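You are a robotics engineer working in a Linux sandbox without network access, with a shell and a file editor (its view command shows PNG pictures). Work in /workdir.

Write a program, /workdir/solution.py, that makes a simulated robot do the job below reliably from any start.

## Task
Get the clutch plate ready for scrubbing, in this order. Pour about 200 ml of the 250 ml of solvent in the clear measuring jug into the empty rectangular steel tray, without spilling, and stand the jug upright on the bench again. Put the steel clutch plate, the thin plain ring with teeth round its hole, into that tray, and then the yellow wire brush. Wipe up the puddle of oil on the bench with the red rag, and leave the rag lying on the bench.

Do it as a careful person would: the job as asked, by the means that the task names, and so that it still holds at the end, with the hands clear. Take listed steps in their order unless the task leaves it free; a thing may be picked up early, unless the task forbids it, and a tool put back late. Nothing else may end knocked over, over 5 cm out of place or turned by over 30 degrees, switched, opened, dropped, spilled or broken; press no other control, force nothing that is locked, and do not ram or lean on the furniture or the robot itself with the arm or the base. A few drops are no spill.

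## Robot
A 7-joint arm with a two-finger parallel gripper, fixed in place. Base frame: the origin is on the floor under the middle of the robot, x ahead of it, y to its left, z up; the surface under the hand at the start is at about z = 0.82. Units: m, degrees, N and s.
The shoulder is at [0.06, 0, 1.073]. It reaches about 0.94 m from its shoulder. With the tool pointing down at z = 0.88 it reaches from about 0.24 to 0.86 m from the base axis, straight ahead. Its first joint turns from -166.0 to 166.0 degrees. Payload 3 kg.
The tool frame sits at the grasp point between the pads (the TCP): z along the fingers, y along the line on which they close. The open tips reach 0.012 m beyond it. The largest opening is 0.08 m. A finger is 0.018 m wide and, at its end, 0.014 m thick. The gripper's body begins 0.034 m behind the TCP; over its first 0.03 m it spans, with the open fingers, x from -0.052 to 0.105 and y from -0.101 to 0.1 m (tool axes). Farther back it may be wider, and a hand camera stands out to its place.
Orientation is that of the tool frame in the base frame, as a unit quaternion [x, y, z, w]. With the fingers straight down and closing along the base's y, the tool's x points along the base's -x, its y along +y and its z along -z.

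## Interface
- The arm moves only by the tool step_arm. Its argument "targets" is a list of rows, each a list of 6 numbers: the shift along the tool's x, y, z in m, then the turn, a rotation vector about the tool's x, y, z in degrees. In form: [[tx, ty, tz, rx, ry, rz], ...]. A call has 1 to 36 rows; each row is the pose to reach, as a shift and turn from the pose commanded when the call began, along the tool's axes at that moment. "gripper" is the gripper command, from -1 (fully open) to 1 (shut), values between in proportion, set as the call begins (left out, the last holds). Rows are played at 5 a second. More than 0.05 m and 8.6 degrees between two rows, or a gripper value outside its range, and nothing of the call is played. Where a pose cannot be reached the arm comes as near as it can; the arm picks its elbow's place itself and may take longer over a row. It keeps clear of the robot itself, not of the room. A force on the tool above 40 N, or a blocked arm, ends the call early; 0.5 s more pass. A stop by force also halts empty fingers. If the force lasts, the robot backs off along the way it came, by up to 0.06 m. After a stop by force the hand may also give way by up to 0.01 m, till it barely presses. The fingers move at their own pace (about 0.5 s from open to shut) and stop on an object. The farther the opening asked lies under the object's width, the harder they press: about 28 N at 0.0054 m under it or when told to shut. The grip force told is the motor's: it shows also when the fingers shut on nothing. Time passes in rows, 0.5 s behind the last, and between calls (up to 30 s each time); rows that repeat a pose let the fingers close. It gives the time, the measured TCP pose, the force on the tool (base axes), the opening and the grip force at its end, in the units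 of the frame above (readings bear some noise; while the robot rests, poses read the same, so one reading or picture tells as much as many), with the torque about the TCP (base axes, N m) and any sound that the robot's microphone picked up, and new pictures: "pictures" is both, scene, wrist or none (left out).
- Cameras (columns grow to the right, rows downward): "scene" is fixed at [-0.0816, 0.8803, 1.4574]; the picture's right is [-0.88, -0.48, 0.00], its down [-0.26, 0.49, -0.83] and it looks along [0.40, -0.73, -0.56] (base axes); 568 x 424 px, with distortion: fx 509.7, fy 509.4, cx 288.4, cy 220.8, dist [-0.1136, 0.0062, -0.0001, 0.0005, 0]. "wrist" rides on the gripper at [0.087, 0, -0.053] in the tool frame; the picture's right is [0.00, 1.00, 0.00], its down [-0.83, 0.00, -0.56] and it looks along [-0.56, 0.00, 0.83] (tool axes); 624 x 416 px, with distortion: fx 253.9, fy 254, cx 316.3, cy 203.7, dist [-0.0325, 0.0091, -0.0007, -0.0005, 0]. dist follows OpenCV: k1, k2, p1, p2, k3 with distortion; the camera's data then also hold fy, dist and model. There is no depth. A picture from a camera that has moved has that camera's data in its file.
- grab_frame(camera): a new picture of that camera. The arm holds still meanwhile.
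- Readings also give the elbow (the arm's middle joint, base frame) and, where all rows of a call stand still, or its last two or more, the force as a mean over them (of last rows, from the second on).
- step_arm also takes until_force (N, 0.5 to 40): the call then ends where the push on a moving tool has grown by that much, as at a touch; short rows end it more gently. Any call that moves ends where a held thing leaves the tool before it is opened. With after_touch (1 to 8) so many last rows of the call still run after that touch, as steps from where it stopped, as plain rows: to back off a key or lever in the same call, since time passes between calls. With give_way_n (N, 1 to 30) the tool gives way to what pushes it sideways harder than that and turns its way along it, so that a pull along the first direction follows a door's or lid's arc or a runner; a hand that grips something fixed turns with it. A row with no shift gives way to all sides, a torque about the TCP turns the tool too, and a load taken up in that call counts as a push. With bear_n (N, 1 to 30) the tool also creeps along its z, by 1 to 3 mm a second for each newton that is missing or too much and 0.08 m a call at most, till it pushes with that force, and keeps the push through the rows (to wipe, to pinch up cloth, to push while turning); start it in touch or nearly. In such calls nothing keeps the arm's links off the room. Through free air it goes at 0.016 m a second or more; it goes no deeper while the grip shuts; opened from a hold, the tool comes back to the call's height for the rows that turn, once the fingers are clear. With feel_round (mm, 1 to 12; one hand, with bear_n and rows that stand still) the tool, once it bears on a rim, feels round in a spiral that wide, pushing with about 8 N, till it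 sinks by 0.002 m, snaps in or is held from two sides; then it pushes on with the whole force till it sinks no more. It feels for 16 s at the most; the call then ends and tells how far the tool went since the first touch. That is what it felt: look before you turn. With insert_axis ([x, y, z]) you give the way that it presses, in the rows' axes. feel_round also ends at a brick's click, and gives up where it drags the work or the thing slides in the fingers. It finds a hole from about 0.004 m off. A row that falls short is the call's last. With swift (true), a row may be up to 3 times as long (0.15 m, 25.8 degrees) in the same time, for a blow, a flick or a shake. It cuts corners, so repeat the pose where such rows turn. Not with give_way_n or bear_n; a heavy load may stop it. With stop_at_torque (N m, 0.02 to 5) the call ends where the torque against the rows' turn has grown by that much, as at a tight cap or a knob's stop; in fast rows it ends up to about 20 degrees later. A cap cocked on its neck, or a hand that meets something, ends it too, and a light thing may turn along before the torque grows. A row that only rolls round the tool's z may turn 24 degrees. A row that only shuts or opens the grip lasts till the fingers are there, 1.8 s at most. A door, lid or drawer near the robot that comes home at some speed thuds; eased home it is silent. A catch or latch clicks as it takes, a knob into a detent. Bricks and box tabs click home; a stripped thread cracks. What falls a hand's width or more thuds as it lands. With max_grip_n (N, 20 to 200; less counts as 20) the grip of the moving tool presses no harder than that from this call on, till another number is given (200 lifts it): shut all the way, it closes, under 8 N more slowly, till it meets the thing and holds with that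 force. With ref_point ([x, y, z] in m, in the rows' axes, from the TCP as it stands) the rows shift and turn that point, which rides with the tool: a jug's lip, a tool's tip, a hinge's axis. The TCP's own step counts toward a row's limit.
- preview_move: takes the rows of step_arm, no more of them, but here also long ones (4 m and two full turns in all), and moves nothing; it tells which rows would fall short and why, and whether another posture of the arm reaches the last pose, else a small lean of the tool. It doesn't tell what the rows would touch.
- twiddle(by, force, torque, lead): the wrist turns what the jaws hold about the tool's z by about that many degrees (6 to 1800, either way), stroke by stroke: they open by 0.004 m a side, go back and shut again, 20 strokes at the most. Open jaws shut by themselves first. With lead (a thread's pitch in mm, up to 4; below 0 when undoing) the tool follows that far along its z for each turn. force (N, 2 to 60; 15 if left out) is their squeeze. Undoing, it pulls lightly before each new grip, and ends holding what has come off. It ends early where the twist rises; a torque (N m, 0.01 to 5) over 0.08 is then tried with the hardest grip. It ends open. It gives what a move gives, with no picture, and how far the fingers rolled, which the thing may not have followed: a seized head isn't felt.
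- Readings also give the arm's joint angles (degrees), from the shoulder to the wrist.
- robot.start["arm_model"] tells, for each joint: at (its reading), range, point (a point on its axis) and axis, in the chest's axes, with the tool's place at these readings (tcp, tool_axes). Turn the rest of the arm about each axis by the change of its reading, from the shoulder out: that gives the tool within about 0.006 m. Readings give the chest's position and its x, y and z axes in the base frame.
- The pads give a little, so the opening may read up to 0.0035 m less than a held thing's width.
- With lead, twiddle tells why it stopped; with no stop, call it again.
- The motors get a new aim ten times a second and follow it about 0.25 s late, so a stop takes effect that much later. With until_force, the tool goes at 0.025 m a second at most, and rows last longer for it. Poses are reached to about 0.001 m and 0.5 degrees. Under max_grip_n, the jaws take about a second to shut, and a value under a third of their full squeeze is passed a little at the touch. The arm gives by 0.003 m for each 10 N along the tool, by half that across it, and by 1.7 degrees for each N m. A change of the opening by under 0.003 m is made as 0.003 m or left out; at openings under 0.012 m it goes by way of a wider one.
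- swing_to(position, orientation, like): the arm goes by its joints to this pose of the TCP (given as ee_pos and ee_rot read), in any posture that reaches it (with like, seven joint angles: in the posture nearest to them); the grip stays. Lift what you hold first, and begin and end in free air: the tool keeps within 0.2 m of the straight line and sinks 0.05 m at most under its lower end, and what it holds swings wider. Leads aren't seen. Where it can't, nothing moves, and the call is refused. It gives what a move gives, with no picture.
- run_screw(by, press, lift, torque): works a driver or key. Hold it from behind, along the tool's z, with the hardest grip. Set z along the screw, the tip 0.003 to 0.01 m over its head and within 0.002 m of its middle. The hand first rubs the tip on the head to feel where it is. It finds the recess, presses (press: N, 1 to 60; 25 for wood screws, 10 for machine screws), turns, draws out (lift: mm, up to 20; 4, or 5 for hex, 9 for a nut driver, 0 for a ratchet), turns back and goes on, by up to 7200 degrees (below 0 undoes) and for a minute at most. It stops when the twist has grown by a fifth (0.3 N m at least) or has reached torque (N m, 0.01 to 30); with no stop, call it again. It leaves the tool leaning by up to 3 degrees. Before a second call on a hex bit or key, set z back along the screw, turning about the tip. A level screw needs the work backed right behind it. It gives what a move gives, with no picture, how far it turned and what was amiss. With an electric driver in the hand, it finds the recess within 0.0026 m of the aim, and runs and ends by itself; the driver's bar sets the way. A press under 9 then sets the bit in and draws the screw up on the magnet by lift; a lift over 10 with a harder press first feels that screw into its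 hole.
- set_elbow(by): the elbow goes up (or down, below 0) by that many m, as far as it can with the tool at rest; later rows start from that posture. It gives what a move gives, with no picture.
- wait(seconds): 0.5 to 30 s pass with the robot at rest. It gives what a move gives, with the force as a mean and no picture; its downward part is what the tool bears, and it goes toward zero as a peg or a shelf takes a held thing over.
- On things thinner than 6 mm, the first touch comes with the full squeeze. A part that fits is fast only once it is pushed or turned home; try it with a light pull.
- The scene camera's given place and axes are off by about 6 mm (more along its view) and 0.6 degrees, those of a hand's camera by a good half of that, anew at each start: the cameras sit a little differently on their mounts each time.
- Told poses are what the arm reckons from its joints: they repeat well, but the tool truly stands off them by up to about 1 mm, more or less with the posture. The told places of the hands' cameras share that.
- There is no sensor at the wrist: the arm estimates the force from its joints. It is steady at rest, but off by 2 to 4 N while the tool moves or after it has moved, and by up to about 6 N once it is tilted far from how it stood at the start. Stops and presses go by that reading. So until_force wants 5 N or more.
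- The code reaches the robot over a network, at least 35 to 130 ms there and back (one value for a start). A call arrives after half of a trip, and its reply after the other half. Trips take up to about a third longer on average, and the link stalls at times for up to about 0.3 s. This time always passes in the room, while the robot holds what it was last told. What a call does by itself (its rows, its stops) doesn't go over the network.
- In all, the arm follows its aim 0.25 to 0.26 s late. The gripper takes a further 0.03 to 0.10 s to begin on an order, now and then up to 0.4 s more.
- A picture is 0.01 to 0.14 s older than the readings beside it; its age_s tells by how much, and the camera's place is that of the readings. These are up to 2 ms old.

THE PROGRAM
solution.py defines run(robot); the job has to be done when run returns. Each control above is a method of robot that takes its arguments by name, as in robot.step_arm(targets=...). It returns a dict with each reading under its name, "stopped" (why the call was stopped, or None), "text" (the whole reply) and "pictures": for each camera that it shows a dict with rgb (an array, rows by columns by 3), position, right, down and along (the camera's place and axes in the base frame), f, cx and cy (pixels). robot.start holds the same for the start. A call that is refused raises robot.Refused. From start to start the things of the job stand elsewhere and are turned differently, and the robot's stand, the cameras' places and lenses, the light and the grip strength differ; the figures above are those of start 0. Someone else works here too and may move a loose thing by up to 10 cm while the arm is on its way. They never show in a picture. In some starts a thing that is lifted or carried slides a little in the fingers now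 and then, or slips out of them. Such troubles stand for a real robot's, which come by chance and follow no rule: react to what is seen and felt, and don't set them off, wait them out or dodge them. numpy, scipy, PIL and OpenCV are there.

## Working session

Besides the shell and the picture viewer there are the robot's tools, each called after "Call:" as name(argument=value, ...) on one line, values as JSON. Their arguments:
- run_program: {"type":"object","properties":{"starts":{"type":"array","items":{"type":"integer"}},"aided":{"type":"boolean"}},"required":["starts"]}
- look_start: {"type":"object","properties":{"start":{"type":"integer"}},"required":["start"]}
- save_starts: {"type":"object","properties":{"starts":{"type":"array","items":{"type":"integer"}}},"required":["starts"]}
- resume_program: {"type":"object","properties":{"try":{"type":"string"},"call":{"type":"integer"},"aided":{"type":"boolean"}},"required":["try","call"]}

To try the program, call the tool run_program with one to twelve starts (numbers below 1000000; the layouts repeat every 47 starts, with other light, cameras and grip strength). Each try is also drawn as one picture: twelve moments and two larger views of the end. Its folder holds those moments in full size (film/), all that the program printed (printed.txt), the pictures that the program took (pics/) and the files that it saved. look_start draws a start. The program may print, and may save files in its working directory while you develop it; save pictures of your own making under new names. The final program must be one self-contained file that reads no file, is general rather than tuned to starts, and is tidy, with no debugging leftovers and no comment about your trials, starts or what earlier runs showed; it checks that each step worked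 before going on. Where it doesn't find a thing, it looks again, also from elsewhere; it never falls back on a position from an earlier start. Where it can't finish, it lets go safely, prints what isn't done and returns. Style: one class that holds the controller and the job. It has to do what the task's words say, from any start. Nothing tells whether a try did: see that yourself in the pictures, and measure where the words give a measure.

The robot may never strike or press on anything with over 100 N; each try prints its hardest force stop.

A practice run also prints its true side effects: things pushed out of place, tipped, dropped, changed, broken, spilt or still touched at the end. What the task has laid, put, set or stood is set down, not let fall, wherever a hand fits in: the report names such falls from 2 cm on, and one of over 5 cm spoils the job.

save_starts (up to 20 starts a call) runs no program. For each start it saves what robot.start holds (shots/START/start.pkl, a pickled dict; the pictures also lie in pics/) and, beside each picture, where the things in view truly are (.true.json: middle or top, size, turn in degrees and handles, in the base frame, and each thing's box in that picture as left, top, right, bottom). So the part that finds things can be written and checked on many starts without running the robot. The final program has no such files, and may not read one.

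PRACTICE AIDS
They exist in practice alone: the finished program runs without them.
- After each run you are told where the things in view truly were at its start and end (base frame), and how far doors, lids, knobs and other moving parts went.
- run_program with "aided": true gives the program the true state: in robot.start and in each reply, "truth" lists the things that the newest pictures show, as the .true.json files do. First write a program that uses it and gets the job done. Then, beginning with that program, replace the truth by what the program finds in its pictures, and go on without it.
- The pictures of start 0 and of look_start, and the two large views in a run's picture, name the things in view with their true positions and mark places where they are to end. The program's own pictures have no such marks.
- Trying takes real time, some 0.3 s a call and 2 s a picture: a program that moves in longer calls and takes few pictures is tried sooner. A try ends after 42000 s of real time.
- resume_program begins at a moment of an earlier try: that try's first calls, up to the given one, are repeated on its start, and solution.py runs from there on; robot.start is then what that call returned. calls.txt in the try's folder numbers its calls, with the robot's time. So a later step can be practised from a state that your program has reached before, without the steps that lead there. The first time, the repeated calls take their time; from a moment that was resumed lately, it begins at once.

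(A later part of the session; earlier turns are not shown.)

```bash
cd /workdir && cat src/e_job.py
```

```text
# ---------------------------------------------------------------- the controller and the job

class Job:
    """Moves the arm, looks for the things and does the steps of the job, checking each."""

    def __init__(self, robot):
        self.robot, self.state, self.arm = robot, robot.start, arm_model(robot.start)
        picture = robot.start["pictures"]["wrist"]
        axes = np.transpose([picture[name] for name in ("right", "down", "along")])
        self.camera = hold_of(self.pose, (picture["position"], Rotation.from_matrix(axes).as_matrix()))
        self.mount = np.zeros(6)            # correction of the wrist camera's told place
        self.views, self.surveys = [], 0    # the latest pictures of the whole bench
        self.bench = self.tray = self.jug = None
        self.amount = FILL                  # ml in the jug
        self.stands = []                    # places and headings at which the jug may be set down
        self.load = None                    # points of the held thing, in the tool frame
        self.jug_hold = None                # the jug's frame in the tool's, while it is held

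    def run(self):
        steps = [("pour the solvent and stand the jug up", self.pour_solvent),
                 ("put the plate into the tray", self.put_plate_in_tray),
                 ("put the brush into the tray", self.put_brush_in_tray),
                 ("wipe up the oil", self.wipe_oil)]
        for number, (_, step) in enumerate(steps):
            try:
                step()
            except (RuntimeError, ValueError, self.robot.Refused) as trouble:
                self.let_go()
                print(f"Not done: {'; '.join(name for name, _ in steps[number:])} ({trouble}).")
                return
        self.let_go()
        print("The job is done.")

    def let_go(self):
        """Sets down whatever is held and takes the hand clear."""
        try:
            if self.jug_hold is not None:
                self.stand_jug(self.stands)
            elif self.load is not None:
                self.lower((on_bench(self.pose[0], 0.012), self.pose[1]))
                self.open(0.06)
            self.travel(aloft(self.pose))
        except (RuntimeError, self.robot.Refused) as trouble:
            print(f"The hand is not clear ({trouble}).")

    # ------------------------------------------------------------ moving

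    @property
    def pose(self):
        return np.array(self.state["ee_pos"]), Rotation.from_quat(self.state["ee_rot"]).as_matrix()

    def rows(self, poses):
        shifts = [hold_of(self.pose, pose) for pose in poses]
        return [[*shift.tolist(), *Rotation.from_matrix(rotation).as_rotvec(degrees=True).tolist()]
                for shift, rotation in shifts]

    def legs(self, corners):
        """The stretches from here through the corners, as arguments for blend."""
        start, twist = self.pose, twist_of(self.pose, -self.state["joint angles"][6])
        for goal in corners:
            near = twist_of(goal, twist)
            twists = twist, near if abs(near - twist) < 20 else twist_of(goal)
            yield start, goal, twists
            start, twist = goal, twists[1]

    def has_posture(self, *poses):
        return all(next(postures(self.arm, pose), None) is not None for pose in poses)

    def in_reach(self, *corners):
        """Whether the arm gets through the corners from the posture that it is in."""
        fractions = np.linspace(0, 1, 1 + min(6, 36 // len(corners)))[1:]
        poses = [pose for leg in self.legs(corners) for pose in blend(*leg, fractions)]
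        return "short" not in self.robot.preview_move(targets=self.rows(poses))["text"]

    def move(self, *corners, speed=0.22, spin=38.0, **options):
        """Takes the tool through the corners at these top speeds; tells whether it got there unhindered."""
        calls = [[]]
        for stroke in reversed([stroke for leg in self.legs(corners) for stroke in strokes(leg, speed, spin)]):
            if len(stroke) + len(calls[0]) > 36:
                calls.insert(0, [])
            calls[0] = stroke + calls[0]
        for poses in calls:
            self.state = self.robot.step_arm(targets=self.rows(poses), **options)
            if self.state["stopped"]:
                return False
        distance, angle = apart(self.pose, corners[-1])
        return distance < 0.012 and angle < 4

    def lower(self, goal, force=6.0):
        """Goes slowly to a pose, or till the tool touches; gives the distance that is left."""
        self.move(goal, speed=0.018, until_force=force)
        return apart(self.pose, goal)[0]

    def clearance(self, pose, opening, load=None):
        """Least height of the hand, and of its load, over the bench, the tray and the standing jug."""
        points = hand_points(opening)
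        points = placed(points if load is None else np.vstack([points, load]), pose)
        ground = np.full(len(points), BENCH)
        if self.tray:
            ground += np.interp(beside_tray(points, self.tray), [-0.024, -0.008, 0.005, 0.0051],
                                [0, TRAY_HEIGHT, TRAY_HEIGHT, 0])
        if self.jug and self.jug_hold is None:
            x, y, _ = ((points - self.jug.place) @ turn("z", self.jug.yaw)).T
            ground[(np.hypot(x, y) < 0.085) | (np.hypot(x + 0.085, y) < 0.04)] = BENCH + JUG_HEIGHT
        return (points[:, 2] - ground).min()

    def route(self, goal, margin=0.025):
        """The corners of a low way to a pose: up or down, across above everything, and on to it."""
        level = min(self.pose[0][2], goal[0][2])
        ends = [raised(pose, level - pose[0][2]) for pose in (self.pose, goal)]
        across = blend(*list(self.legs(ends))[1], np.linspace(0, 1, 25))
        lift = max(0, margin - min(self.clearance(pose, self.state["width"], self.load) for pose in across))
        return [raised(pose, lift) for pose in ends] + [goal]

    def travel(self, goal, *onward, **speeds):
        """Takes a low way to a pose, provided that the onward poses are in reach from there."""
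        corners = self.route(goal)
        return self.in_reach(*corners, *onward) and self.move(*corners, **speeds)

    def fly(self, goal, *onward):
        """Takes the empty hand to a pose, changing the arm's posture high above the bench if need be."""
        place, rotation = aloft(goal)
        for joints in postures(self.arm, (goal, *onward)[-1]):
            if abs(joints - self.state["joint angles"])[[0, 2, 4, 6]].max() > 45:
                self.travel(aloft(self.pose))
                with suppress(self.robot.Refused):
                    if self.pose[0][2] > 1.06:
                        self.state = self.robot.swing_to(position=place.tolist(), like=joints.tolist(),
                                                         orientation=Rotation.from_matrix(rotation).as_quat().tolist())
            if self.travel(goal, *onward):
                return True
        return False

    def open(self, opening):
        self.state = self.robot.step_arm(targets=[[0] * 6] * 3, gripper=1 - opening / 0.04)
        self.load = self.jug_hold = None

    def shut(self, **options):
        self.state = self.robot.step_arm(targets=[[0] * 6] * 5, gripper=1, **options)

    def holds(self, widths):
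        return widths[0] < self.state["width"] < widths[1]

    def reachable(self, options, hover):
        """The poses among (cost, pose) pairs that the arm reaches, also from above, cheapest first."""
        return (pose for _, pose in sorted(options, key=lambda option: option[0])
                if self.has_posture(pose, raised(pose, hover)))

    def hover_over(self, options, hover):
        """Takes the empty hand above the cheapest of such poses that it gets to, and gives that pose."""
        return next((pose for pose in islice(self.reachable(options, hover), 12)
                     if self.fly(raised(pose, hover), pose)), None)

    # ------------------------------------------------------------ looking

    def look(self):
        picture = self.robot.grab_frame(camera="wrist")["pictures"]["wrist"]
        camera = placed(self.camera[0], self.pose), self.pose[1] @ self.camera[1]
        return remount(make_view(picture, camera, self.state["width"]), self.mount)

    def inspect(self, place, side=0, distance=0.3, dip=72):
        """A view of a place, from as near to the wanted direction and distance as the arm gets."""
        for farther, aside, tipped in product((0, 0.12, 0.24), (0, 30, -30), (0, -12, 12, -24)):
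            pose = camera_pose(place, distance + farther, bearing(place) + side + aside, dip + tipped)
            if self.clearance(pose, 0.08) > 0.03 and self.fly(pose):
                return self.look()
        raise RuntimeError("no pose to look from")

    def survey(self):
        """Pictures of the whole bench, each time from other places."""
        self.open(0.08)
        angles = np.arange(-50, 71, 30) + (0, 12, -12)[self.surveys % 3]
        self.views = []
        for number, angle in enumerate(sorted(angles, reverse=bool(bearing(self.pose[0]) > 10))):
            radius, height, dip = ((0.33, 1.32, 72), (0.42, 1.29, 62))[(number + self.surveys) % 2]
            if self.fly(camera_pose(SHOULDER + turn("z", angle) @ [radius, 0, height], 0, angle, dip)):
                self.views.append(self.look())
        if not self.views:
            raise RuntimeError("no pose to look from")
        if not self.surveys:
            self.mount = calibrate(self.views)
        self.surveys += 1
        self.bench = find_bench(self.views)

    def search(self, finder, name):
        """Finds a thing in the latest pictures of the whole bench, or else in new ones."""
        for attempt in range(4):
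            if attempt or not self.views:
                self.survey()
            found = self.bench is not None and finder(self.views, self.bench)
            if found:
                return found
        raise RuntimeError(f"the {name} is not to be seen")

    def locate(self, finder, name, near=None):
        """Finds a thing in a close view: near a place, from several sides, or else anywhere."""
        for attempt in range(3):
            if attempt:
                self.survey()
            if attempt or near is None:
                near = self.search(finder, name).place
            for side in (0, 70, -70):
                found = finder([self.inspect(near, side)], region_round(near, 0.17))
                if found:
                    return found
        raise RuntimeError(f"the {name} is not to be seen")

    def bare_places(self, vacated):
        """Places on the bench and the free room round each; vacated(chart) marks what no longer lies there."""
        area = chart_of(self.views, self.bench, step=0.005)
        room = room_in(area, area.inside & morph(bare_wood(area) | vacated(area), cv2.MORPH_CLOSE, 3))[::4, ::4]
        return area.grid[::4, ::4][room > 0.05], room[room > 0.05]

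    # ------------------------------------------------------------ pouring

    def pour_solvent(self):
        """Pours, and reads the level in the jug once it stands again; pours once more if too much is left."""
        self.measure_jug()
        self.tray = self.locate(find_tray, "tray")
        self.stands, rest, pours = self.stands_for_jug(), None, 0
        for _ in range(8):
            view = self.approach_jug()
            if view:
                if rest is None:
                    self.amount = amount_in_jug(view, self.jug, FILL - 50, FILL + 50)
                    rest = (FILL if abs(self.amount - FILL) < 15 else self.amount) - PORTION
                else:
                    self.amount = amount_in_jug(view, self.jug, 25, self.amount + 60)
                if self.amount < rest + TOLERANCE or pours == 2:
                    self.move(raised(self.pose, 0.08))
                    print(f"The jug stands again, with about {self.amount:.0f} ml left in it.")
                    return
                if self.take_jug() and self.pour(jug_tilt(rest) + pours):
                    pours += 1
                    if self.stand_jug(self.stands):
                        continue
                self.stand_jug([(self.jug.place, self.jug.yaw), *self.stands])
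            self.open(0.08)
            self.move(raised(self.pose, max(0, 1.08 - self.pose[0][2])))
            self.measure_jug(self.jug.place)
            self.tray = self.locate(find_tray, "tray", self.tray.place)
        raise RuntimeError("the solvent could not be poured")

    def measure_jug(self, near=None):
        """Finds the jug from three sides; these pictures also refine the camera's place."""
        finder = partial(find_jug, amount=self.amount)
        for attempt in range(3):
            if attempt:
                self.survey()
            if attempt or near is None:
                near = self.search(finder, "jug").place
            middle = on_bench(near, JUG_HEIGHT / 2)
            views = [self.inspect(middle, side, 0.32, dip) for side, dip in ((0, 80), (90, 62), (-80, 62))]
            self.mount = calibrate(self.views + views)
            jug = finder(views, region_round(near, 0.17))
            if jug:
                self.jug = jug
                return
        raise RuntimeError("the jug is not to be seen")

    def stands_for_jug(self):
        """Bare places near the jug's own, where it is not in the way of the later steps, each with headings."""
        places, room = self.bare_places(lambda area: cells_near(area, self.jug.place, 0.08))
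        cost = np.linalg.norm(places - self.jug.place, axis=1) + 3 * np.maximum(0.1 - room, 0) + (room < 0.075)
        cost += 5 * np.maximum(abs(radius_of(places) - 0.52) - 0.14, 0)
        others = [finder(self.views, self.bench) for finder in (find_plate, find_brush, find_puddle)]
        for thing in filter(None, [self.tray, *others]):
            cost += 5 * np.maximum(0.26 - np.linalg.norm(places - thing.place, axis=1), 0)
        return [(place, bearing(place) + side) for place in [*places[np.argsort(cost)[:3]], self.jug.place]
                for side in (90, 45, 135, 0, -60, 180)]

    def jug_grip(self, rotation=None):
        """The tool pose at the handle of the standing jug; unless told otherwise, leaning as it does now."""
        if rotation is None:
            rotation = turn("z", self.jug.yaw + 90 - heading(self.pose[1][:, 1])) @ self.pose[1]
        return placed(JUG_GRIP, (self.jug.place, turn("z", self.jug.yaw))), rotation

    def approach_jug(self):
        """Brings the open fingers just above the handle; gives the view from there, or None if the jug is gone."""
        self.open(0.07)
        options = [(abs(lean), self.jug_grip(turn("z", self.jug.yaw) @ turn("y", lean) @ DOWN))
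                   for lean in (0, 5, -5, 10, -10)]
        if not self.hover_over(options, 0.1):
            raise RuntimeError("the jug's handle is out of reach")
        for height in (0.045, None):
            view = self.look()
            jug = refit_jug(view, self.jug, self.amount)
< truncated lines 289-369 >
...=0.08)
        return True

    # ------------------------------------------------------------ the plate and the brush

    def put_plate_in_tray(self):
        def grips(plate):
            """The thin wall of the ring can only be pinched with the fingertips flat on the bench."""
            for yaw, side in product(range(0, 360, 15), (-1, 1)):
                rotation = fingers_down(yaw)
                place = plate.place + side * (PLATE_RADIUS + PLATE_HOLE) / 2 * rotation[:, 1]
                yield 0, (place + tip_depth(rotation, 0.046) * UP, rotation)

        self.tray = self.locate(find_tray, "tray", self.tray.place)
        self.put_in_tray(SimpleNamespace(
            name="plate", find=find_plate, find_in_tray=partial(find_plate, height=TRAY_FLOOR + 0.002),
            grips=grips, opening=0.046, widths=(0.024, 0.033), press=0.003,
            points=PLATE_POINTS, yaws=range(0, 360, 15), room=np.array([0.03, 0.0, 0.0])))

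    def put_brush_in_tray(self):
        def grips(brush):
            for flip, along, roll, outward in product((0, 180), (0, -0.02, 0.02), (0, -7, 7, -14, 14),
                                                      (0, -5, -10, 12, 24)):
                rotation = fingers_down(brush.yaw + flip, outward, brush.place) @ turn("x", roll)
                place = brush.place + along * turn("z", brush.yaw)[:, 0]
                cost = 40 * abs(along) + abs(roll) / 10 + abs(outward) / 5
                yield cost, (place + (tip_depth(rotation, 0.04) + 0.002) * UP, rotation)

        self.put_in_tray(SimpleNamespace(
            name="brush", find=find_brush, find_in_tray=partial(find_brush, height=TRAY_FLOOR + BRUSH_BACK),
            grips=grips, opening=0.04, widths=(0.004, 0.024), press=0.0,
            points=BRUSH_POINTS, yaws=(0, 180), room=np.array([0.0, 0.03, 0.0])))

    def put_in_tray(self, kind):
        """Picks a thing up and lays it into the tray, anew wherever it is if it was missed or lost."""
        near, misses = None, 0
        for attempt in range(12):
            thing = self.locate(kind.find, kind.name, near)
            grip = self.hover_over(self.grips_on(kind, thing, attempt), 0.11) if misses < 2 else None
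            hold = grip and self.pick_up(kind, thing, grip)
            if hold:
                self.lower_into_tray(kind, hold)
            elif not grip:
                self.slide_into_the_open(kind, thing)
            misses = misses + 1 if grip and not hold else 0
            near = on_bench(self.pose[0])
            self.open(kind.opening)
            self.move(raised(self.pose, max(0, 0.95 - self.pose[0][2])))
            self.open(0.08)
            if hold and beside_tray(near, self.tray) < 0.1 and self.is_in_tray(kind):
                return
        raise RuntimeError(f"the {kind.name} did not get into the tray")

    def grips_on(self, kind, thing, attempt):
        """The grips for which there is room, with their costs; each attempt prefers another direction."""
        grips = [(cost, pose, self.clearance(pose, kind.opening)) for cost, pose in kind.grips(thing)]
        wanted = (45, 15, 75)[attempt % 3]
        return [(cost + 600 * max(0, 0.006 - room) + abs(twist_of(pose) - wanted) / 200, pose)
                for cost, pose, room in grips if room > 0.001]

    def pick_up(self, kind, thing, grip):
        """Grips the thing under the hand and gives its frame in the tool's; None if it was moved or missed."""
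        again = kind.find([self.look()], region_round(thing.place, 0.02))
        if not again or abs((again.yaw - thing.yaw + 90) % 180 - 90) > 8:
            return None
        grip = grip[0] + again.place - thing.place, grip[1]
        self.open(kind.opening)
        if not self.move(raised(grip, 0.018)) or self.lower(raised(grip, -kind.press)) > 0.007:
            return None
        self.shut()
        across = self.pose[1][:, 1]
        along = unit(np.cross(across, UP))
        hold = hold_of(self.pose, (again.place, np.c_[along, across, np.cross(along, across)]))
        if self.holds(kind.widths):
            self.load = placed(kind.points, hold)
            self.move(raised(self.pose, 0.03), speed=0.05)
        return hold if self.holds(kind.widths) else None

    def lower_into_tray(self, kind, hold):
        """Carries the held thing to the tray and lowers it as far as the hand fits in."""
        options, tray, away = [], turn("z", self.tray.yaw), turn("z", bearing(self.tray.place))
        for yaw, shift, outward in product(kind.yaws, (0, -0.5, 0.5, -1, 1), (0, 4, 8)):
            place = self.tray.place + tray @ (shift * kind.room) + (TRAY_FLOOR + 0.002) * UP
            pose = tool_for((place, away @ turn("y", -outward) @ away.T @ turn("z", self.tray.yaw + yaw)), hold)
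            lift = max(0.002 - self.clearance(pose, kind.opening), place[2] - placed(self.load, pose)[:, 2].min())
            cost = 100 * lift + abs(shift) / 3 + outward / 5 + abs(twist_of(pose) - 45) / 400
            options.append((cost, raised(pose, lift)))
        for pose in self.reachable(options, 0.08):
            for beside, *slant in self.ways_over_rim(pose):
                if self.in_reach(*self.route(beside), *slant, pose):
                    if self.travel(beside, speed=0.2) and self.move(*slant, raised(pose, 0.01)):
                        self.lower(pose)
                    elif self.holds(kind.widths):
                        raise RuntimeError(f"the {kind.name} met something on its way")
                    return
        raise RuntimeError("the tray is out of reach")

    def ways_over_rim(self, pose):
        """Ways to a pose in the tray, the lowest first: from beside the handier long side, aslant over the rim."""
        across, middle = turn("z", self.tray.yaw)[:, 1], placed(self.load.mean(0), pose)
        out = min(across, -across, key=lambda way: np.linalg.norm(pose[0] + 0.16 * way - self.pose[0])
                  + 2 * radius_of(pose[0] + 0.16 * way))
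        beside, ways = (np.r_[(pose[0] + 0.16 * out)[:2], self.pose[0][2]], pose[1]), []
        for slope in (0, 8, 14, 20):
            tilt = Rotation.from_rotvec(slope * np.cross(out, UP), degrees=True).as_matrix()
            slant = [(middle + tilt @ (pose[0] - middle + distance * out), tilt @ pose[1])
                     for distance in np.linspace(0.155, 0.02, 28)]
            lift = 0.006 - min(self.clearance(step, self.state["width"], self.load) for step in slant)
            ways.append((lift + 0.045 * tilt[2] @ out, [beside, raised(slant[0], lift), raised(slant[-1], lift)]))
        return [way for _, way in sorted(ways, key=lambda pair: pair[0])]

    def slide_into_the_open(self, kind, thing):
        """Slides a thing that lies awkwardly to the nearest roomy place well within reach."""
        places, room = self.bare_places(lambda area: cells_near(area, thing.place, 0.03)
                                        | morph(oily_wood(area), cv2.MORPH_DILATE, 5))
        cost = np.linalg.norm(places - thing.place, axis=1) + 3 * np.maximum(0.12 - room, 0)
        cost += 3 * np.maximum(abs(radius_of(places) - 0.53) - 0.17, 0)
        cost += 3 * np.maximum(0.25 - np.linalg.norm(places - self.jug.place, axis=1), 0)
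        spots = np.unique([on_bench(pose[0]).round(2) for _, pose in kind.grips(thing)], axis=0)
        shift = places[cost.argmin()] - thing.place
        if np.linalg.norm(shift) > 0.03:
            self.slide([(-20 * (spot - thing.place) @ unit(shift), spot) for spot in spots], shift, kind.name)

    def slide(self, spots, shift, name):
        """Presses the shut fingers on the cheapest of (cost, place) pairs, and slides what lies there along."""
        options = []
        for (cost, spot), twist, lean in product(spots, range(-90, 181, 30), (0, 10, -10, 20, -20, 40)):
            rotation = fingers_down(bearing(spot) + twist) @ turn("y", lean)
            pose = on_bench(spot, 0.002 + tip_depth(rotation, 0.0)), rotation
            if all(self.clearance((place, rotation), 0.0) > 0.004
                   for place in np.linspace(pose[0], pose[0] + shift, 13)):
                options.append((cost + abs(lean) / 10 + abs(twist) / 200, pose))
        pose = self.hover_over(options, 0.07)
        if pose is None:
            raise RuntimeError(f"the {name} is out of reach")
        self.shut()
        self.move(raised(pose, 0.02))
        self.lower(raised(pose, -0.008))
        self.move((self.pose[0] + shift, pose[1]), speed=0.06, bear_n=8)
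        self.move(raised(self.pose, 0.06))

    def is_in_tray(self, kind):
        """Looks whether the thing lies in the tray; a plate that has caught on the rim is drawn off it."""
        for side in (0, 70, 0):
            view = self.inspect(self.tray.place, side)
            self.tray = find_tray([view], region_round(self.tray.place, 0.12)) or self.tray
            thing = kind.find_in_tray([view], region_round(self.tray.place, 0.09))
            if thing and beside_tray(thing.place, self.tray) < -0.02:
                return True
            if kind.name == "plate":
                self.unhook_plate(find_leaning_plate([view], self.tray))
        return False

    def unhook_plate(self, plate):
        """Puts the shut fingers into the hole of a leaning plate, and draws it downhill till it lies flat."""
        hooks = [(plate.place - 0.005 * UP, fingers_down(plate.yaw + flip)) for flip in (0, 180) if plate]
        hook = self.hover_over([(abs(twist_of(pose) - 45), pose) for pose in hooks], 0.08)
        if hook:
            self.shut()
            self.move(raised(hook, 0.035))
            self.lower(hook)
            self.lower((self.pose[0] + 0.045 * turn("z", plate.yaw)[:, 0], hook[1]), 10)
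            self.move(raised(self.pose, 0.08))
            self.open(0.08)

    # ------------------------------------------------------------ wiping

    def wipe_oil(self):
        """Wipes and lays the rag aside, till a close look finds no more oil."""
        self.survey()
        puddle = self.locate(find_puddle, "puddle")
        place, near, wiped = puddle.place, None, False
        for _ in range(8):
            rag = self.locate(find_rag, "rag", near)
            if wiped:
                puddle = find_puddle([self.inspect(place, 0, 0.24)], region_round(place, 0.14), 0.00005)
                if not puddle:
                    return
            wiped = self.pinch_rag(rag) and self.rub(puddle) and self.lay_rag_aside(place, rag)
            near = on_bench(self.pose[0])
            self.open(0.08)
            self.move(raised(self.pose, 0.1))
        raise RuntimeError("some oil is left")

    def pinch_rag(self, rag):
        """Pinches up a fold well inside the rag's edges; a rag that is too far out is first drawn nearer."""
        options = []
        inside = rag.depth > min(0.055, 0.8 * rag.depth.max())
        for cell, depth in zip(rag.cells[inside][::7], rag.depth[inside][::7]):
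            for twist in range(-90, 181, 30):
                pose = on_bench(cell, 0.014), fingers_down(bearing(cell) + twist)
                if radius_of(cell) < 0.81 and self.clearance(pose, 0.08) > 0.004:
                    options.append((100 * max(0, 0.085 - depth) + 5 * radius_of(cell) + abs(twist) / 200, pose))
        grip = self.hover_over(options, 0.06)
        if grip is None:
            near = (rag.depth > 0.018) & (radius_of(rag.cells) < 0.87)
            spots = list(zip(-100 * rag.depth[near][::3], rag.cells[near][::3]))
            self.slide(spots, 0.14 * unit(on_bench(SHOULDER) - rag.place), "rag")
            return False
        self.move(raised(grip, 0.015))
        self.lower(raised(grip, -0.008))
        self.state = self.robot.step_arm(targets=[[0] * 6] * 3, bear_n=12)
        self.shut(bear_n=12)
        self.load = np.zeros((1, 3))
        self.move(raised(self.pose, 0.03), speed=0.04)
        return self.holds(RAG_WIDTHS)

    def drag(self, goal):
        """Pulls the rag over the bench to a pose, round the tray, and presses it down there."""
        corners = [(on_bench(pose[0], 0.045), pose[1]) for pose in (self.pose, goal)]
        way = blend(*list(self.legs(corners))[1], np.linspace(0, 1, 15))
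        place, rotation = min(way, key=lambda pose: beside_tray(pose[0], self.tray))
        gap = beside_tray(place, self.tray)
        if gap < 0.045:
            corners.insert(1, (place + (0.08 - gap) * unit(on_bench(place) - self.tray.place), rotation))
        if not self.move(*corners, raised(goal, 0.012), speed=0.12, spin=30):
            return False
        self.lower(raised(goal, -0.008))
        return self.holds(RAG_WIDTHS)

    def rub(self, puddle):
        """Presses the rag on the bench and runs it over the puddle, lane by lane."""
        plans = []
        for yaw in range(0, 360, 10):
            rotation, middle = fingers_down(yaw), on_bench(puddle.place, 0.014)
            x, y, _ = ((puddle.cells - puddle.place) @ rotation).T
            lanes = [[(middle + rotation @ [across, along, 0], rotation) for along in (y.min() - 0.03, y.max() + 0.03)]
                     for across in np.linspace(x.min(), x.max(), 13)[1:-1]]
            lanes = [lane for lane in lanes if min(self.clearance(pose, 0.0) for pose in lane) > 0.004]
            if lanes:
                plans.append((-len(lanes) + abs(twist_of(lanes[0][0])) / 100, lanes))
        lanes = next((lanes for _, lanes in sorted(plans, key=lambda plan: plan[0])
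                      if self.has_posture(*lanes[0], *lanes[-1])), None)
        if lanes is None:
            raise RuntimeError("the puddle is out of reach")
        first = int(apart(self.pose, lanes[0][1])[0] < apart(self.pose, lanes[0][0])[0])
        corners = [pose for number, lane in enumerate(np.linspace(0, len(lanes) - 1, 4).round().astype(int))
                   for pose in lanes[lane][::-1 if (number + first) % 2 else 1]]
        if not self.drag(corners[0]):
            return False
        for place, rotation in corners[1:]:
            self.move((np.r_[place[:2], self.pose[0][2]], rotation), speed=0.08, bear_n=8)
            if not self.holds(RAG_WIDTHS):
                return False
        return True

    def lay_rag_aside(self, puddle, rag):
        """Takes the rag back to a bare part of the bench, well away from where the puddle was."""
        options = []
        for place, space in zip(*self.bare_places(lambda area: cells_near(area, puddle, 0.07) | (area.red > 0.05))):
            pose = on_bench(place, 0.014), fingers_down(bearing(place))
            distance = np.linalg.norm(place - puddle)
            if 0.2 < distance < 0.4 and self.clearance(pose, 0.08) > 0.004:
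                cost = abs(distance - 0.26) + 2 * max(0, 0.15 - space) + 0.2 * np.linalg.norm(place - rag.place)
                options.append((cost, pose))
        goal = next(self.reachable(options, 0.1), None)
        if goal is None:
            raise RuntimeError("there is no room for the rag")
        return self.drag(goal)


def run(robot):
    Job(robot).run()
```

```bash
cd /workdir && sed -n 280,375p src/e_job.py; cat tmp/x7.py; cat src/z_dev.py
```

```text
        """Brings the open fingers just above the handle; gives the view from there, or None if the jug is gone."""
        self.open(0.07)
        options = [(abs(lean), self.jug_grip(turn("z", self.jug.yaw) @ turn("y", lean) @ DOWN))
                   for lean in (0, 5, -5, 10, -10)]
        if not self.hover_over(options, 0.1):
            raise RuntimeError("the jug's handle is out of reach")
        for height in (0.045, None):
            view = self.look()
            jug = refit_jug(view, self.jug, self.amount)
            if not jug:
                return None
            self.jug = jug
            if height and not self.move(raised(self.jug_grip(), height)):
                return None
        return view

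    def take_jug(self):
        if self.lower(self.jug_grip()) > 0.004:
            return False
        self.shut()
        if not self.holds(HANDLE_WIDTHS):
            return False
        self.jug_hold = gripped_jug(self.look(), self.pose, self.jug)
        self.move(raised(self.pose, 0.08), speed=0.05)
        return self.check_jug()

    def check_jug(self):
        """Sees how the jug hangs in the fingers; tells whether it is still held where it was gripped."""
        if self.jug_hold is not None and not self.holds(HANDLE_WIDTHS):
            self.jug.place = on_bench(placed(self.jug_hold[0], self.pose))
            self.load = self.jug_hold = None
        if self.jug_hold is None:
            return False
        self.jug_hold, slid = sagged_jug(self.look(), self.pose, self.jug_hold)
        self.load = placed(JUG_POINTS, self.jug_hold)
        return not slid

    def pouring_tool(self, spot, yaw, tilt):
        return tool_for(pouring_pose(spot, yaw, tilt), self.jug_hold)

    def plan_pour(self, last_tilt):
        """A spot over the tray and a direction for the spout that the arm can manage."""
        toward = unit(on_bench(SHOULDER) - self.tray.place)
        for nearer, side in product((0, 0.03), (100, 120, 80, -90, -70, 140, 60, -110, 160, 40, -50, 180)):
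            yaw = bearing(self.tray.place) + side
            spot = self.tray.place + nearer * toward - 0.015 * turn("z", yaw)[:, 0]
            poses = [self.pouring_tool(spot, yaw, tilt) for tilt in (CARRY_TILT, 60, last_tilt + 5)]
            if self.has_posture(*poses) and self.in_reach(*self.route(poses[0]), *poses[1:]):
                return spot, yaw
        raise RuntimeError("the tray is out of reach for pouring")

    def pour(self, last_tilt):
        """Tips the jug over the tray, ever more slowly, up to a tilt; breaks off if it slides or is hindered."""
        spot, yaw = self.plan_pour(last_tilt)
        if not self.travel(self.pouring_tool(spot, yaw, CARRY_TILT), speed=0.12, spin=25):
            return False
        done = all(self.check_jug() and self.move(self.pouring_tool(spot, yaw, tilt), spin=spin)
                   for tilt, spin in ((50, 10), (last_tilt - 10, 5), (last_tilt - 4, 4), (last_tilt, 3)))
        if done:
            self.state = self.robot.wait(seconds=3)
            self.amount = FILL - PORTION
            self.check_jug()
        if self.holds(HANDLE_WIDTHS):
            self.move(self.pouring_tool(spot, yaw, CARRY_TILT), spin=20)
        return done

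    def stand_jug(self, stands):
        """Stands the jug at the first of these places that can be reached; False if it is not held till then."""
        self.check_jug()
        if self.jug_hold is None:
            return False
        for place, yaw in stands:
            poses = rocking_poses(place, yaw, self.jug_hold)
            corners = self.route(raised(poses[0], 0.035))
            if self.has_posture(corners[-1], poses[-1]) and self.in_reach(*corners, poses[-1]):
                break
        else:
            raise RuntimeError("there is no way to stand the jug up")
        self.move(*corners, speed=0.15, spin=30)
        self.check_jug()
        if self.jug_hold is None:
            return False
        poses = rocking_poses(place, yaw, self.jug_hold)
        self.move(raised(poses[0], 0.015), speed=0.05)
        self.lower(raised(poses[0], -0.002), 5)
        self.move(*[raised(pose, 0.002) for pose in poses[1:]], speed=0.04, until_force=12)
        self.lower(raised(self.pose, -0.012), 5)
        self.open(0.07)
        self.jug = SimpleNamespace(place=place, yaw=yaw)
        self.move(raised(self.pose, 0.05), speed=0.08)
        return True

    # ------------------------------------------------------------ the plate and the brush

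    def put_plate_in_tray(self):
        def grips(plate):
MODES={(0.65, -0.04): (0.155, 0.05), (0.62, -0.1): (0.11, 0.155), (0.42, -0.52): (0.095, 0.1), (0.74, -0.12): (0.085, 0.09), (0.84, 0.02): (0.045, 0.04), (0.43, -0.49): (0.075, 0.075), (0.38, -0.66): (0.068, 0.065), (0.76, -0.09): (0.06, 0.055), (0.67, -0.01): (0.052, 0.045), (0.67, -0.21): (0.045, 0.035), (0.72, -0.04): (0.038, 0.11), (0.82, -0.02): (0.1, 0.085)}
class X(Dev):
    # forced release on the slant at the first attempt of each thing, to test recovery
    def lower_into_tray(s,kind,hold):
        s.force=kind.name not in s.did; s.kind=kind; return super().lower_into_tray(kind,hold)
    def move(s,*c,**k):
        if getattr(s,'force',False) and len(c)==3 and s.who().endswith('lower_into_tray'):
            s.force=False; s.did.add(s.kind.name); v=s.mode[s.kind.name=='brush']; f=(.155-v)/.135
            super().move(c[0],(c[0][0]*(1-f)+c[1][0]*f,c[0][1])); s.say('FORCED',v,'slope',np.degrees(np.arccos(-s.pose[1][2,2]))); s.open(s.kind.opening); return False
        return super().move(*c,**k)
    def look(s):
        v=super().look()
        if s.tray: s.say('   ',[(t['name'][:7],((np.array(t['centre'])-s.tray.place)@turn('z',s.tray.yaw)).round(3).tolist(),t['tilt']) for t in s.log[-1]['truth'] if ('plate' in t['name'] or 'wire' in t['name']) and s.cur in t['name']])
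        return v
    def run(s):
        s.did=set(); s.cur='plate'; s.survey(); s.jug=find_jug(s.views,s.bench,250) or SimpleNamespace(place=np.array([0,2,.82]),yaw=0); s.tray=find_tray(s.views,s.bench)
        c=next(t['centre'] for e in s.log for t in e['truth'] if t['name']=='steel clutch plate')
        s.mode=MODES[min(MODES,key=lambda k:np.hypot(k[0]-c[0],k[1]-c[1]))]; print(s.mode)
        try: s.put_plate_in_tray(); s.cur='brush'; s.put_brush_in_tray(); print('ok')
        except RuntimeError as e: print('FAILED',e)
Dev=X


# ---- development hooks (not part of the final program)
import pickle, sys, traceback
class Dev(Job):
    def __init__(s, robot):
        super().__init__(robot); s.log=[]; s.ev=[]; s.sum=[]; real=robot; outer=s
        class R:
            def __getattr__(q,n): return getattr(real,n)
            def grab_frame(q,**k): outer.last=real.grab_frame(**k); return outer.last
        s.robot=R()
    def say(s,*a): s.ev.append('%5.0f '%s.state['time_s']+' '.join(str(np.round(x,3).tolist()) if isinstance(x,(np.ndarray,float)) else str(x) for x in a))
    def who(s): return '/'.join(f.name for f in traceback.extract_stack()[:-2] if f.name not in ('run','<module>','<genexpr>','<listcomp>','<lambda>') and hasattr(Job,f.name))
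    def look(s):
        v=super().look(); d=s.last
        s.log.append(dict(tag=s.who(),pic=d['pictures']['wrist'],truth=d.get('truth'),pose=s.pose,camera=(v.told[0],v.told[1].T),width=s.state['width'],mount=s.mount.copy(),hold=s.jug_hold,jug=s.jug and SimpleNamespace(**vars(s.jug)),tray=s.tray,time=s.state['time_s'],force=s.state['grasp_force'],joints=s.state['joint angles']))
        s.say('look',len(s.log)-1,s.who())
        return v
    def move(s,*c,**k):
        ok=super().move(*c,**k); st=s.state['stopped'] or ''
        if not ok and not ('until_force' in k and 'as was aske' in st): s.say('  move-fail',s.who(),s.pose[0],c[-1][0],'w',s.state['width'],st[:70])
        return ok
    def in_reach(s,*c):
        ok=super().in_reach(*c)
        if not ok: s.say('  short',s.who(),c[-1][0],round(twist_of(c[-1])),s.state['joint angles'])
        return ok
    def shut(s,**k):
        super().shut(**k); s.say('shut',s.who(),s.pose[0],round(twist_of(s.pose)),'w',s.state['width'],s.state['grasp_force'],'j3',s.state['joint angles'][2])
    def open(s,o):
        if s.load is not None: s.say('open',s.pose[0],round(twist_of(s.pose)),'w',s.state['width'])
        super().open(o)
    def take_jug(s):
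        s.say('AMOUNT',float(s.amount)); return super().take_jug()
    def pour_solvent(s):
        super().pour_solvent(); s.say('AMOUNT',float(s.amount))
    def check_jug(s):
        had=s.jug_hold is not None; ok=super().check_jug()
        if s.jug_hold is not None:
            if not ok: s.say('  JUG SLID')
            R=s.pose[1]@s.jug_hold[1]; tr=[t['tilt'] for t in (s.log[-1]['truth'] or []) if t['name']=='measuring jug']
            s.say('  sag %.1f'%np.degrees(np.arcsin(s.jug_hold[1][2,0])),'tilt %.1f'%np.degrees(np.arccos(R[2,2])),'true',tr)
        elif had: s.say('  JUG LOST')
        return ok
def run(robot):
    j=Dev(robot)
    try: j.run()
    finally:
        pickle.dump(j.log,open('log.pkl','wb')); open('events.txt','w').write('\n'.join(j.ev)+'\n')
```

```bash
cd /workdir && cat src/a_head.py src/d_arm.py
```

```text
"""Gets a clutch plate ready for scrubbing: pours the solvent, fills the tray, wipes up the oil.

Everything is found with the wrist camera.  Lengths are in m, angles in degrees, places in the
base frame, and a pose is a pair (position, rotation matrix).
"""
from contextlib import suppress
from functools import partial
from itertools import combinations, islice, product
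from types import SimpleNamespace

import cv2
import numpy as np
from scipy.optimize import least_squares
from scipy.spatial.transform import Rotation

BENCH = 0.82                                # height of the bench top
UP = np.array([0.0, 0.0, 1.0])
DOWN = np.diag([-1.0, 1.0, -1.0])           # fingers down, closing along y
SHOULDER = np.array([0.06, 0.0, 0.0])       # foot of the first joint's axis
CAMERA = np.array([0.087, 0.0, -0.053])     # wrist camera in the tool frame
CAMERA_DIP = 56.0                           # its line of sight under the horizon, fingers down

# The jug's frame lies under its middle, with x toward the spout.
JUG_HEIGHT, JUG_RIM, JUG_FOOT, JUG_LIP = 0.145, 0.0585, 0.048, 0.071
JUG_GRIP = np.array([-0.093, 0.0, 0.119])   # on the upright bar of the handle
FILL, PORTION, TOLERANCE = 250.0, 200.0, 22.0       # ml
CARRY_TILT = 38.0                           # well short of where the full jug begins to pour
TRAY_HALF, TRAY_CORNER, TRAY_HEIGHT, TRAY_FLOOR = np.array([0.117, 0.0825]), 0.04, 0.055, 0.004
PLATE_RADIUS, PLATE_HOLE = 0.054, 0.026
BRUSH_LENGTH, BRUSH_BACK = 0.19, 0.015
HANDLE_WIDTHS, RAG_WIDTHS = (0.016, 0.028), (0.0007, 0.03)


# ---------------------------------------------------------------- geometry

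def unit(vector):
    return np.asarray(vector, float) / np.linalg.norm(vector)


def turn(axis, angle):
    """Rotation matrix (or a stack of them) about the named axis."""
    angles = np.asarray(angle, float)[..., None]
    return Rotation.from_rotvec(angles * np.eye(3)["xyz".index(axis)], degrees=True).as_matrix()


def heading(vector):
    return np.degrees(np.arctan2(vector[1], vector[0]))


def bearing(place):
    """Direction in which the arm has to point to reach a place."""
    return heading(place - SHOULDER)


def radius_of(place):
    """How far out the arm has to stretch to reach a place (or each of many)."""
    return np.linalg.norm((place - SHOULDER)[..., :2], axis=-1)


def on_bench(place, height=0.0):
    return np.array([place[0], place[1], BENCH + height])


def raised(pose, by):
    return pose[0] + by * UP, pose[1]


def placed(points, pose):
    return points @ pose[1].T + pose[0]


def hold_of(tool, thing):
    """A thing's frame in the tool's."""
    return tool[1].T @ (thing[0] - tool[0]), tool[1].T @ thing[1]


def tool_for(thing, hold):
    """The tool pose that puts a held thing at a pose."""
    rotation = thing[1] @ hold[1].T
    return thing[0] - rotation @ hold[0], rotation


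def lattice(*axes):
    """All combinations of the given values, one to a row."""
    return np.stack(np.meshgrid(*axes, indexing="ij"), -1).reshape(-1, len(axes))


def arc(radius, height=0.0, first=-180.0, last=180.0, count=72):
    angles = np.radians(np.linspace(first, last, count))
    return np.stack([radius * np.cos(angles), radius * np.sin(angles), height + 0 * angles], -1)


def outline(*curves):
    """Points along polylines, each with a second point a hair farther along."""
    points = np.vstack(curves)
    ahead = np.vstack([np.gradient(curve, axis=0) for curve in curves])
    return np.stack([points, points + 1e-4 * ahead / np.linalg.norm(ahead, axis=1)[:, None]])


def tray_edge(inset=0.0):
    half, corner = TRAY_HALF - TRAY_CORNER, TRAY_CORNER - inset
    quarters = [arc(corner, TRAY_HEIGHT, 90 * k, 90 * k + 90, 9) + [half[0] * sx, half[1] * sy, 0]
                for k, (sx, sy) in enumerate([(1, 1), (-1, 1), (-1, -1), (1, -1)])]
    sides = [np.linspace(quarters[k][-1], quarters[(k + 1) % 4][0], 16)[1:-1] for k in range(4)]
    return np.vstack([part for pair in zip(quarters, sides) for part in pair])


def jug_rim(first=-180.0, last=180.0, count=90):
    spout = np.exp(-(np.linspace(first, last, count) / 21.0) ** 2)
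    return arc(JUG_RIM + (JUG_LIP - JUG_RIM) * spout, JUG_HEIGHT, first, last, count)


def jug_bore(height):
    return 0.0465 + 0.081 * height


def jug_level(amount):
    """The height at which so many ml stand in the upright jug."""
    return 0.0045 + amount / 7550


def jug_tilt(amount):
    """The tilt at which the jug keeps so many ml and no more."""
    return 82.6 - amount / 11


HANDLE_TOP = [np.linspace([-0.064, y, 0.133], [-0.092, y, 0.133], 12) for y in (-0.011, 0.011)]
HANDLE_BAR = [np.linspace([-0.096, y, 0.12], [-0.096, y, 0.04], 16) for y in (-0.011, 0.011)]
HANDLE_TIP = arc(0.011, 0, 90, 270, 24)[:, ::-1] + [-0.096, 0, 0.039]
JUG_IN_HAND = outline(HANDLE_TIP, arc(JUG_FOOT, 0.001, 105, 255, 48), *[side[6::2] for side in HANDLE_BAR])
PLATE_EDGE = outline(arc(PLATE_RADIUS))
PLATE_BESIDE = outline(*[arc(radius) for radius in (0.04, 0.042, 0.062, 0.064)])    # where no edge should be

JUG_POINTS = np.vstack([jug_rim(count=25), arc(JUG_FOOT, count=25), arc(0.054, 0.07, count=25), HANDLE_BAR[0]])
PLATE_POINTS = np.vstack([arc(PLATE_RADIUS, count=25), arc(PLATE_HOLE, count=13)])
BRUSH_POINTS = lattice(np.linspace(-0.095, 0.095, 15), [-0.008, 0.008], [0.0])


# ---------------------------------------------------------------- the arm and the room it needs

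def arm_model(start):
    model, chest, place = start["arm_model"], np.array(start["chest axes"]), np.array(start["chest position"])
    low, high = np.array(model["range"]).T
    axes = np.array(model["axis"]) @ chest
    return SimpleNamespace(at=np.array(model["at"]), low=low, high=high,
                           points=np.array(model["point"]) @ chest + place,
                           axes=axes / np.linalg.norm(axes, axis=1)[:, None],
                           tcp=np.array(model["tcp"]) @ chest + place,
                           tool=Rotation.from_matrix((np.array(model["tool_axes"]) @ chest).T).as_matrix())


def forward(arm, joints):
    """The tool's pose at these joint angles, and how it moves with each of them."""
    rotation, shift, points, axes = np.eye(3), np.zeros(3), [], []
    turns = Rotation.from_rotvec(arm.axes * (joints - arm.at)[:, None], degrees=True).as_matrix()
    for point, axis, own in zip(arm.points, arm.axes, turns):
        points.append(rotation @ point + shift)
        axes.append(rotation @ axis)
        rotation = rotation @ own
        shift = points[-1] - rotation @ point
    tcp = rotation @ arm.tcp + shift
    return tcp, rotation @ arm.tool, np.c_[np.cross(axes, tcp - np.array(points)), 0.3 * np.array(axes)].T


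def twist_of(pose, middle=45.0):
    """How far the hand is turned from pointing away from the robot, within half a turn of middle."""
    return (heading(pose[1][:, 1]) - 90 - bearing(pose[0]) - middle + 180) % 360 - 180 + middle


def postures(arm, pose):
    """Joint angles that reach a pose clear of their limits: elbow up if possible, else swung aside."""
    low, high = arm.low + [4, 4, 4, 30, 4, 4, 8], arm.high - [4, 4, 4, 1.5, 4, 4, 8]
    cramped = abs(twist_of(pose) - 45) > 140 or radius_of(pose[0]) < 0.35
    for swivel in (0, 60, -60) if cramped else (0,):
        joints = np.clip([bearing(pose[0]) - swivel, 10, swivel, 115, 0, 70, -twist_of(pose)], low, high)
        for _ in range(40):
            tcp, tool, jacobian = forward(arm, joints)
            error = np.r_[pose[0] - tcp, 0.3 * Rotation.from_matrix(pose[1] @ tool.T).as_rotvec()]
            share, free = (2 * joints - low - high) / (high - low), np.ones(7)
            comfort = -0.2 * share ** 5 * [1, 1, 1, 0.2, 1, 1, 1] - 0.2 * share * [0, 0, 1, 0, 0, 0, 0]
            for _ in range(2):
                inverse = (jacobian * free).T @ np.linalg.inv(jacobian * free @ jacobian.T + 1e-4 * np.eye(6))
                change = inverse @ error + (np.eye(7) - inverse @ jacobian) @ (comfort * free)
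                free = free * ((abs(share) < 0.9999) | (share * change < 0))
            joints = np.clip(joints + np.degrees(change) / max(1, abs(change).max() / 0.3), low, high)
            if abs(change).max() < 0.004:
                break
        if np.linalg.norm(error) < 0.0015:
            yield joints


def fingers_down(yaw, outward=0.0, place=None):
    """Tool rotation with the camera behind (seen along yaw), the fingertips leaning away from the robot."""
    away = turn("z", bearing(place)) if outward else np.eye(3)
    return away @ turn("y", -outward) @ away.T @ turn("z", yaw) @ DOWN


def camera_pose(place, distance, yaw, dip):
    """Tool pose from which the camera looks at a place, along yaw and down by dip."""
    rotation = turn("z", yaw) @ turn("y", dip - CAMERA_DIP) @ DOWN
    return place - distance * (turn("z", yaw) @ turn("y", dip))[:, 0] - rotation @ CAMERA, rotation


def hand_points(opening):
    body = lattice(np.linspace(-0.052, 0.105, 10), np.linspace(-0.101, 0.101, 12), [-0.034, -0.12])
    fingers = [[x, side * (opening / 2 + out), z] for x, side in product((-0.009, 0.009), (-1, 1))
               for out, z in ((0.014, 0.0), (0.024, -0.012), (0.036, -0.024))]
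    return np.vstack([body, fingers])


def tip_depth(rotation, opening):
    """How far under the TCP the lowest corner of the fingertips is."""
    return abs(rotation[2]) @ [0.009, opening / 2 + 0.014, 0.012]


def beside_tray(points, tray):
    """Distance of points from the tray's outer edge as seen from above, below 0 inside."""
    over = abs((points - tray.place) @ turn("z", tray.yaw)[:, :2]) - (TRAY_HALF - TRAY_CORNER)
    return np.linalg.norm(np.maximum(over, 0), axis=-1) + np.minimum(over.max(-1), 0) - TRAY_CORNER


def pouring_pose(spot, yaw, tilt):
    """The jug with its lip over a spot, as low as the tray's rim lets it be."""
    rotation = turn("z", yaw) @ turn("y", tilt)
    origin = spot - rotation @ [JUG_LIP, 0, JUG_HEIGHT]
    origin[2] = BENCH + TRAY_HEIGHT + 0.02 - (JUG_POINTS @ rotation[2]).min()
    return origin, rotation


def rocking_poses(place, yaw, hold):
    """Poses of the upright hand that rock the sagging jug from the edge of its foot till it stands."""
    level = turn("z", yaw)
    tilt = np.degrees(np.arcsin(hold[1][2, 0]))
    edge = np.array([np.copysign(JUG_FOOT, tilt), 0, 0])
    arm = -hold[0] @ hold[1] - edge
    return [(place + level @ (edge + turn("y", angle) @ arm), level @ DOWN)
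            for angle in np.linspace(tilt, 0, 2 + int(abs(tilt) / 13))]


def blend(start, goal, twists, fractions):
    """Poses between two others: round the shoulder, with the wrist turning between given twists."""
    ends = []
    for (place, rotation), twist in zip((start, goal), twists):
        lean = Rotation.from_matrix(turn("z", -bearing(place) - twist) @ rotation @ DOWN).as_rotvec()
        ends.append([bearing(place), radius_of(place), place[2], twist, *lean])
    return [(SHOULDER + turn("z", angle) @ [radius, 0, height],
             turn("z", angle + twist) @ Rotation.from_rotvec(lean).as_matrix() @ DOWN)
            for angle, radius, height, twist, *lean in np.c_[1 - fractions, fractions] @ np.array(ends)]


def apart(first, second):
    """Distance and angle between two poses."""
    return (np.linalg.norm(first[0] - second[0]),
            np.degrees(Rotation.from_matrix(first[1].T @ second[1]).magnitude()))


def strokes(leg, speed, spin):
    """A stretch as poses for the rows, eased at both ends, in pieces that each fit into one call."""
    probes = blend(*leg, np.linspace(0, 1, 13))
    length, angle = 12 * np.max([apart(*pair) for pair in zip(probes, probes[1:])], 0)
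    count = max(1, np.ceil(8 * max(length / speed, angle / spin)))
    pieces = int(np.ceil(count / 36))
    eased = (1 - np.cos(np.linspace(0, np.pi, 1 + int(np.ceil(count / pieces)))[1:])) / 2
    return [blend(*leg, (piece + eased) / pieces) for piece in range(pieces)]


def aloft(pose):
    """The nearest pose that is high over everything and well within reach."""
    radius = np.clip(radius_of(pose[0]), 0.35, 0.62)
    return SHOULDER + turn("z", bearing(pose[0])) @ [radius, 0, max(pose[0][2], 1.08)], pose[1]
```

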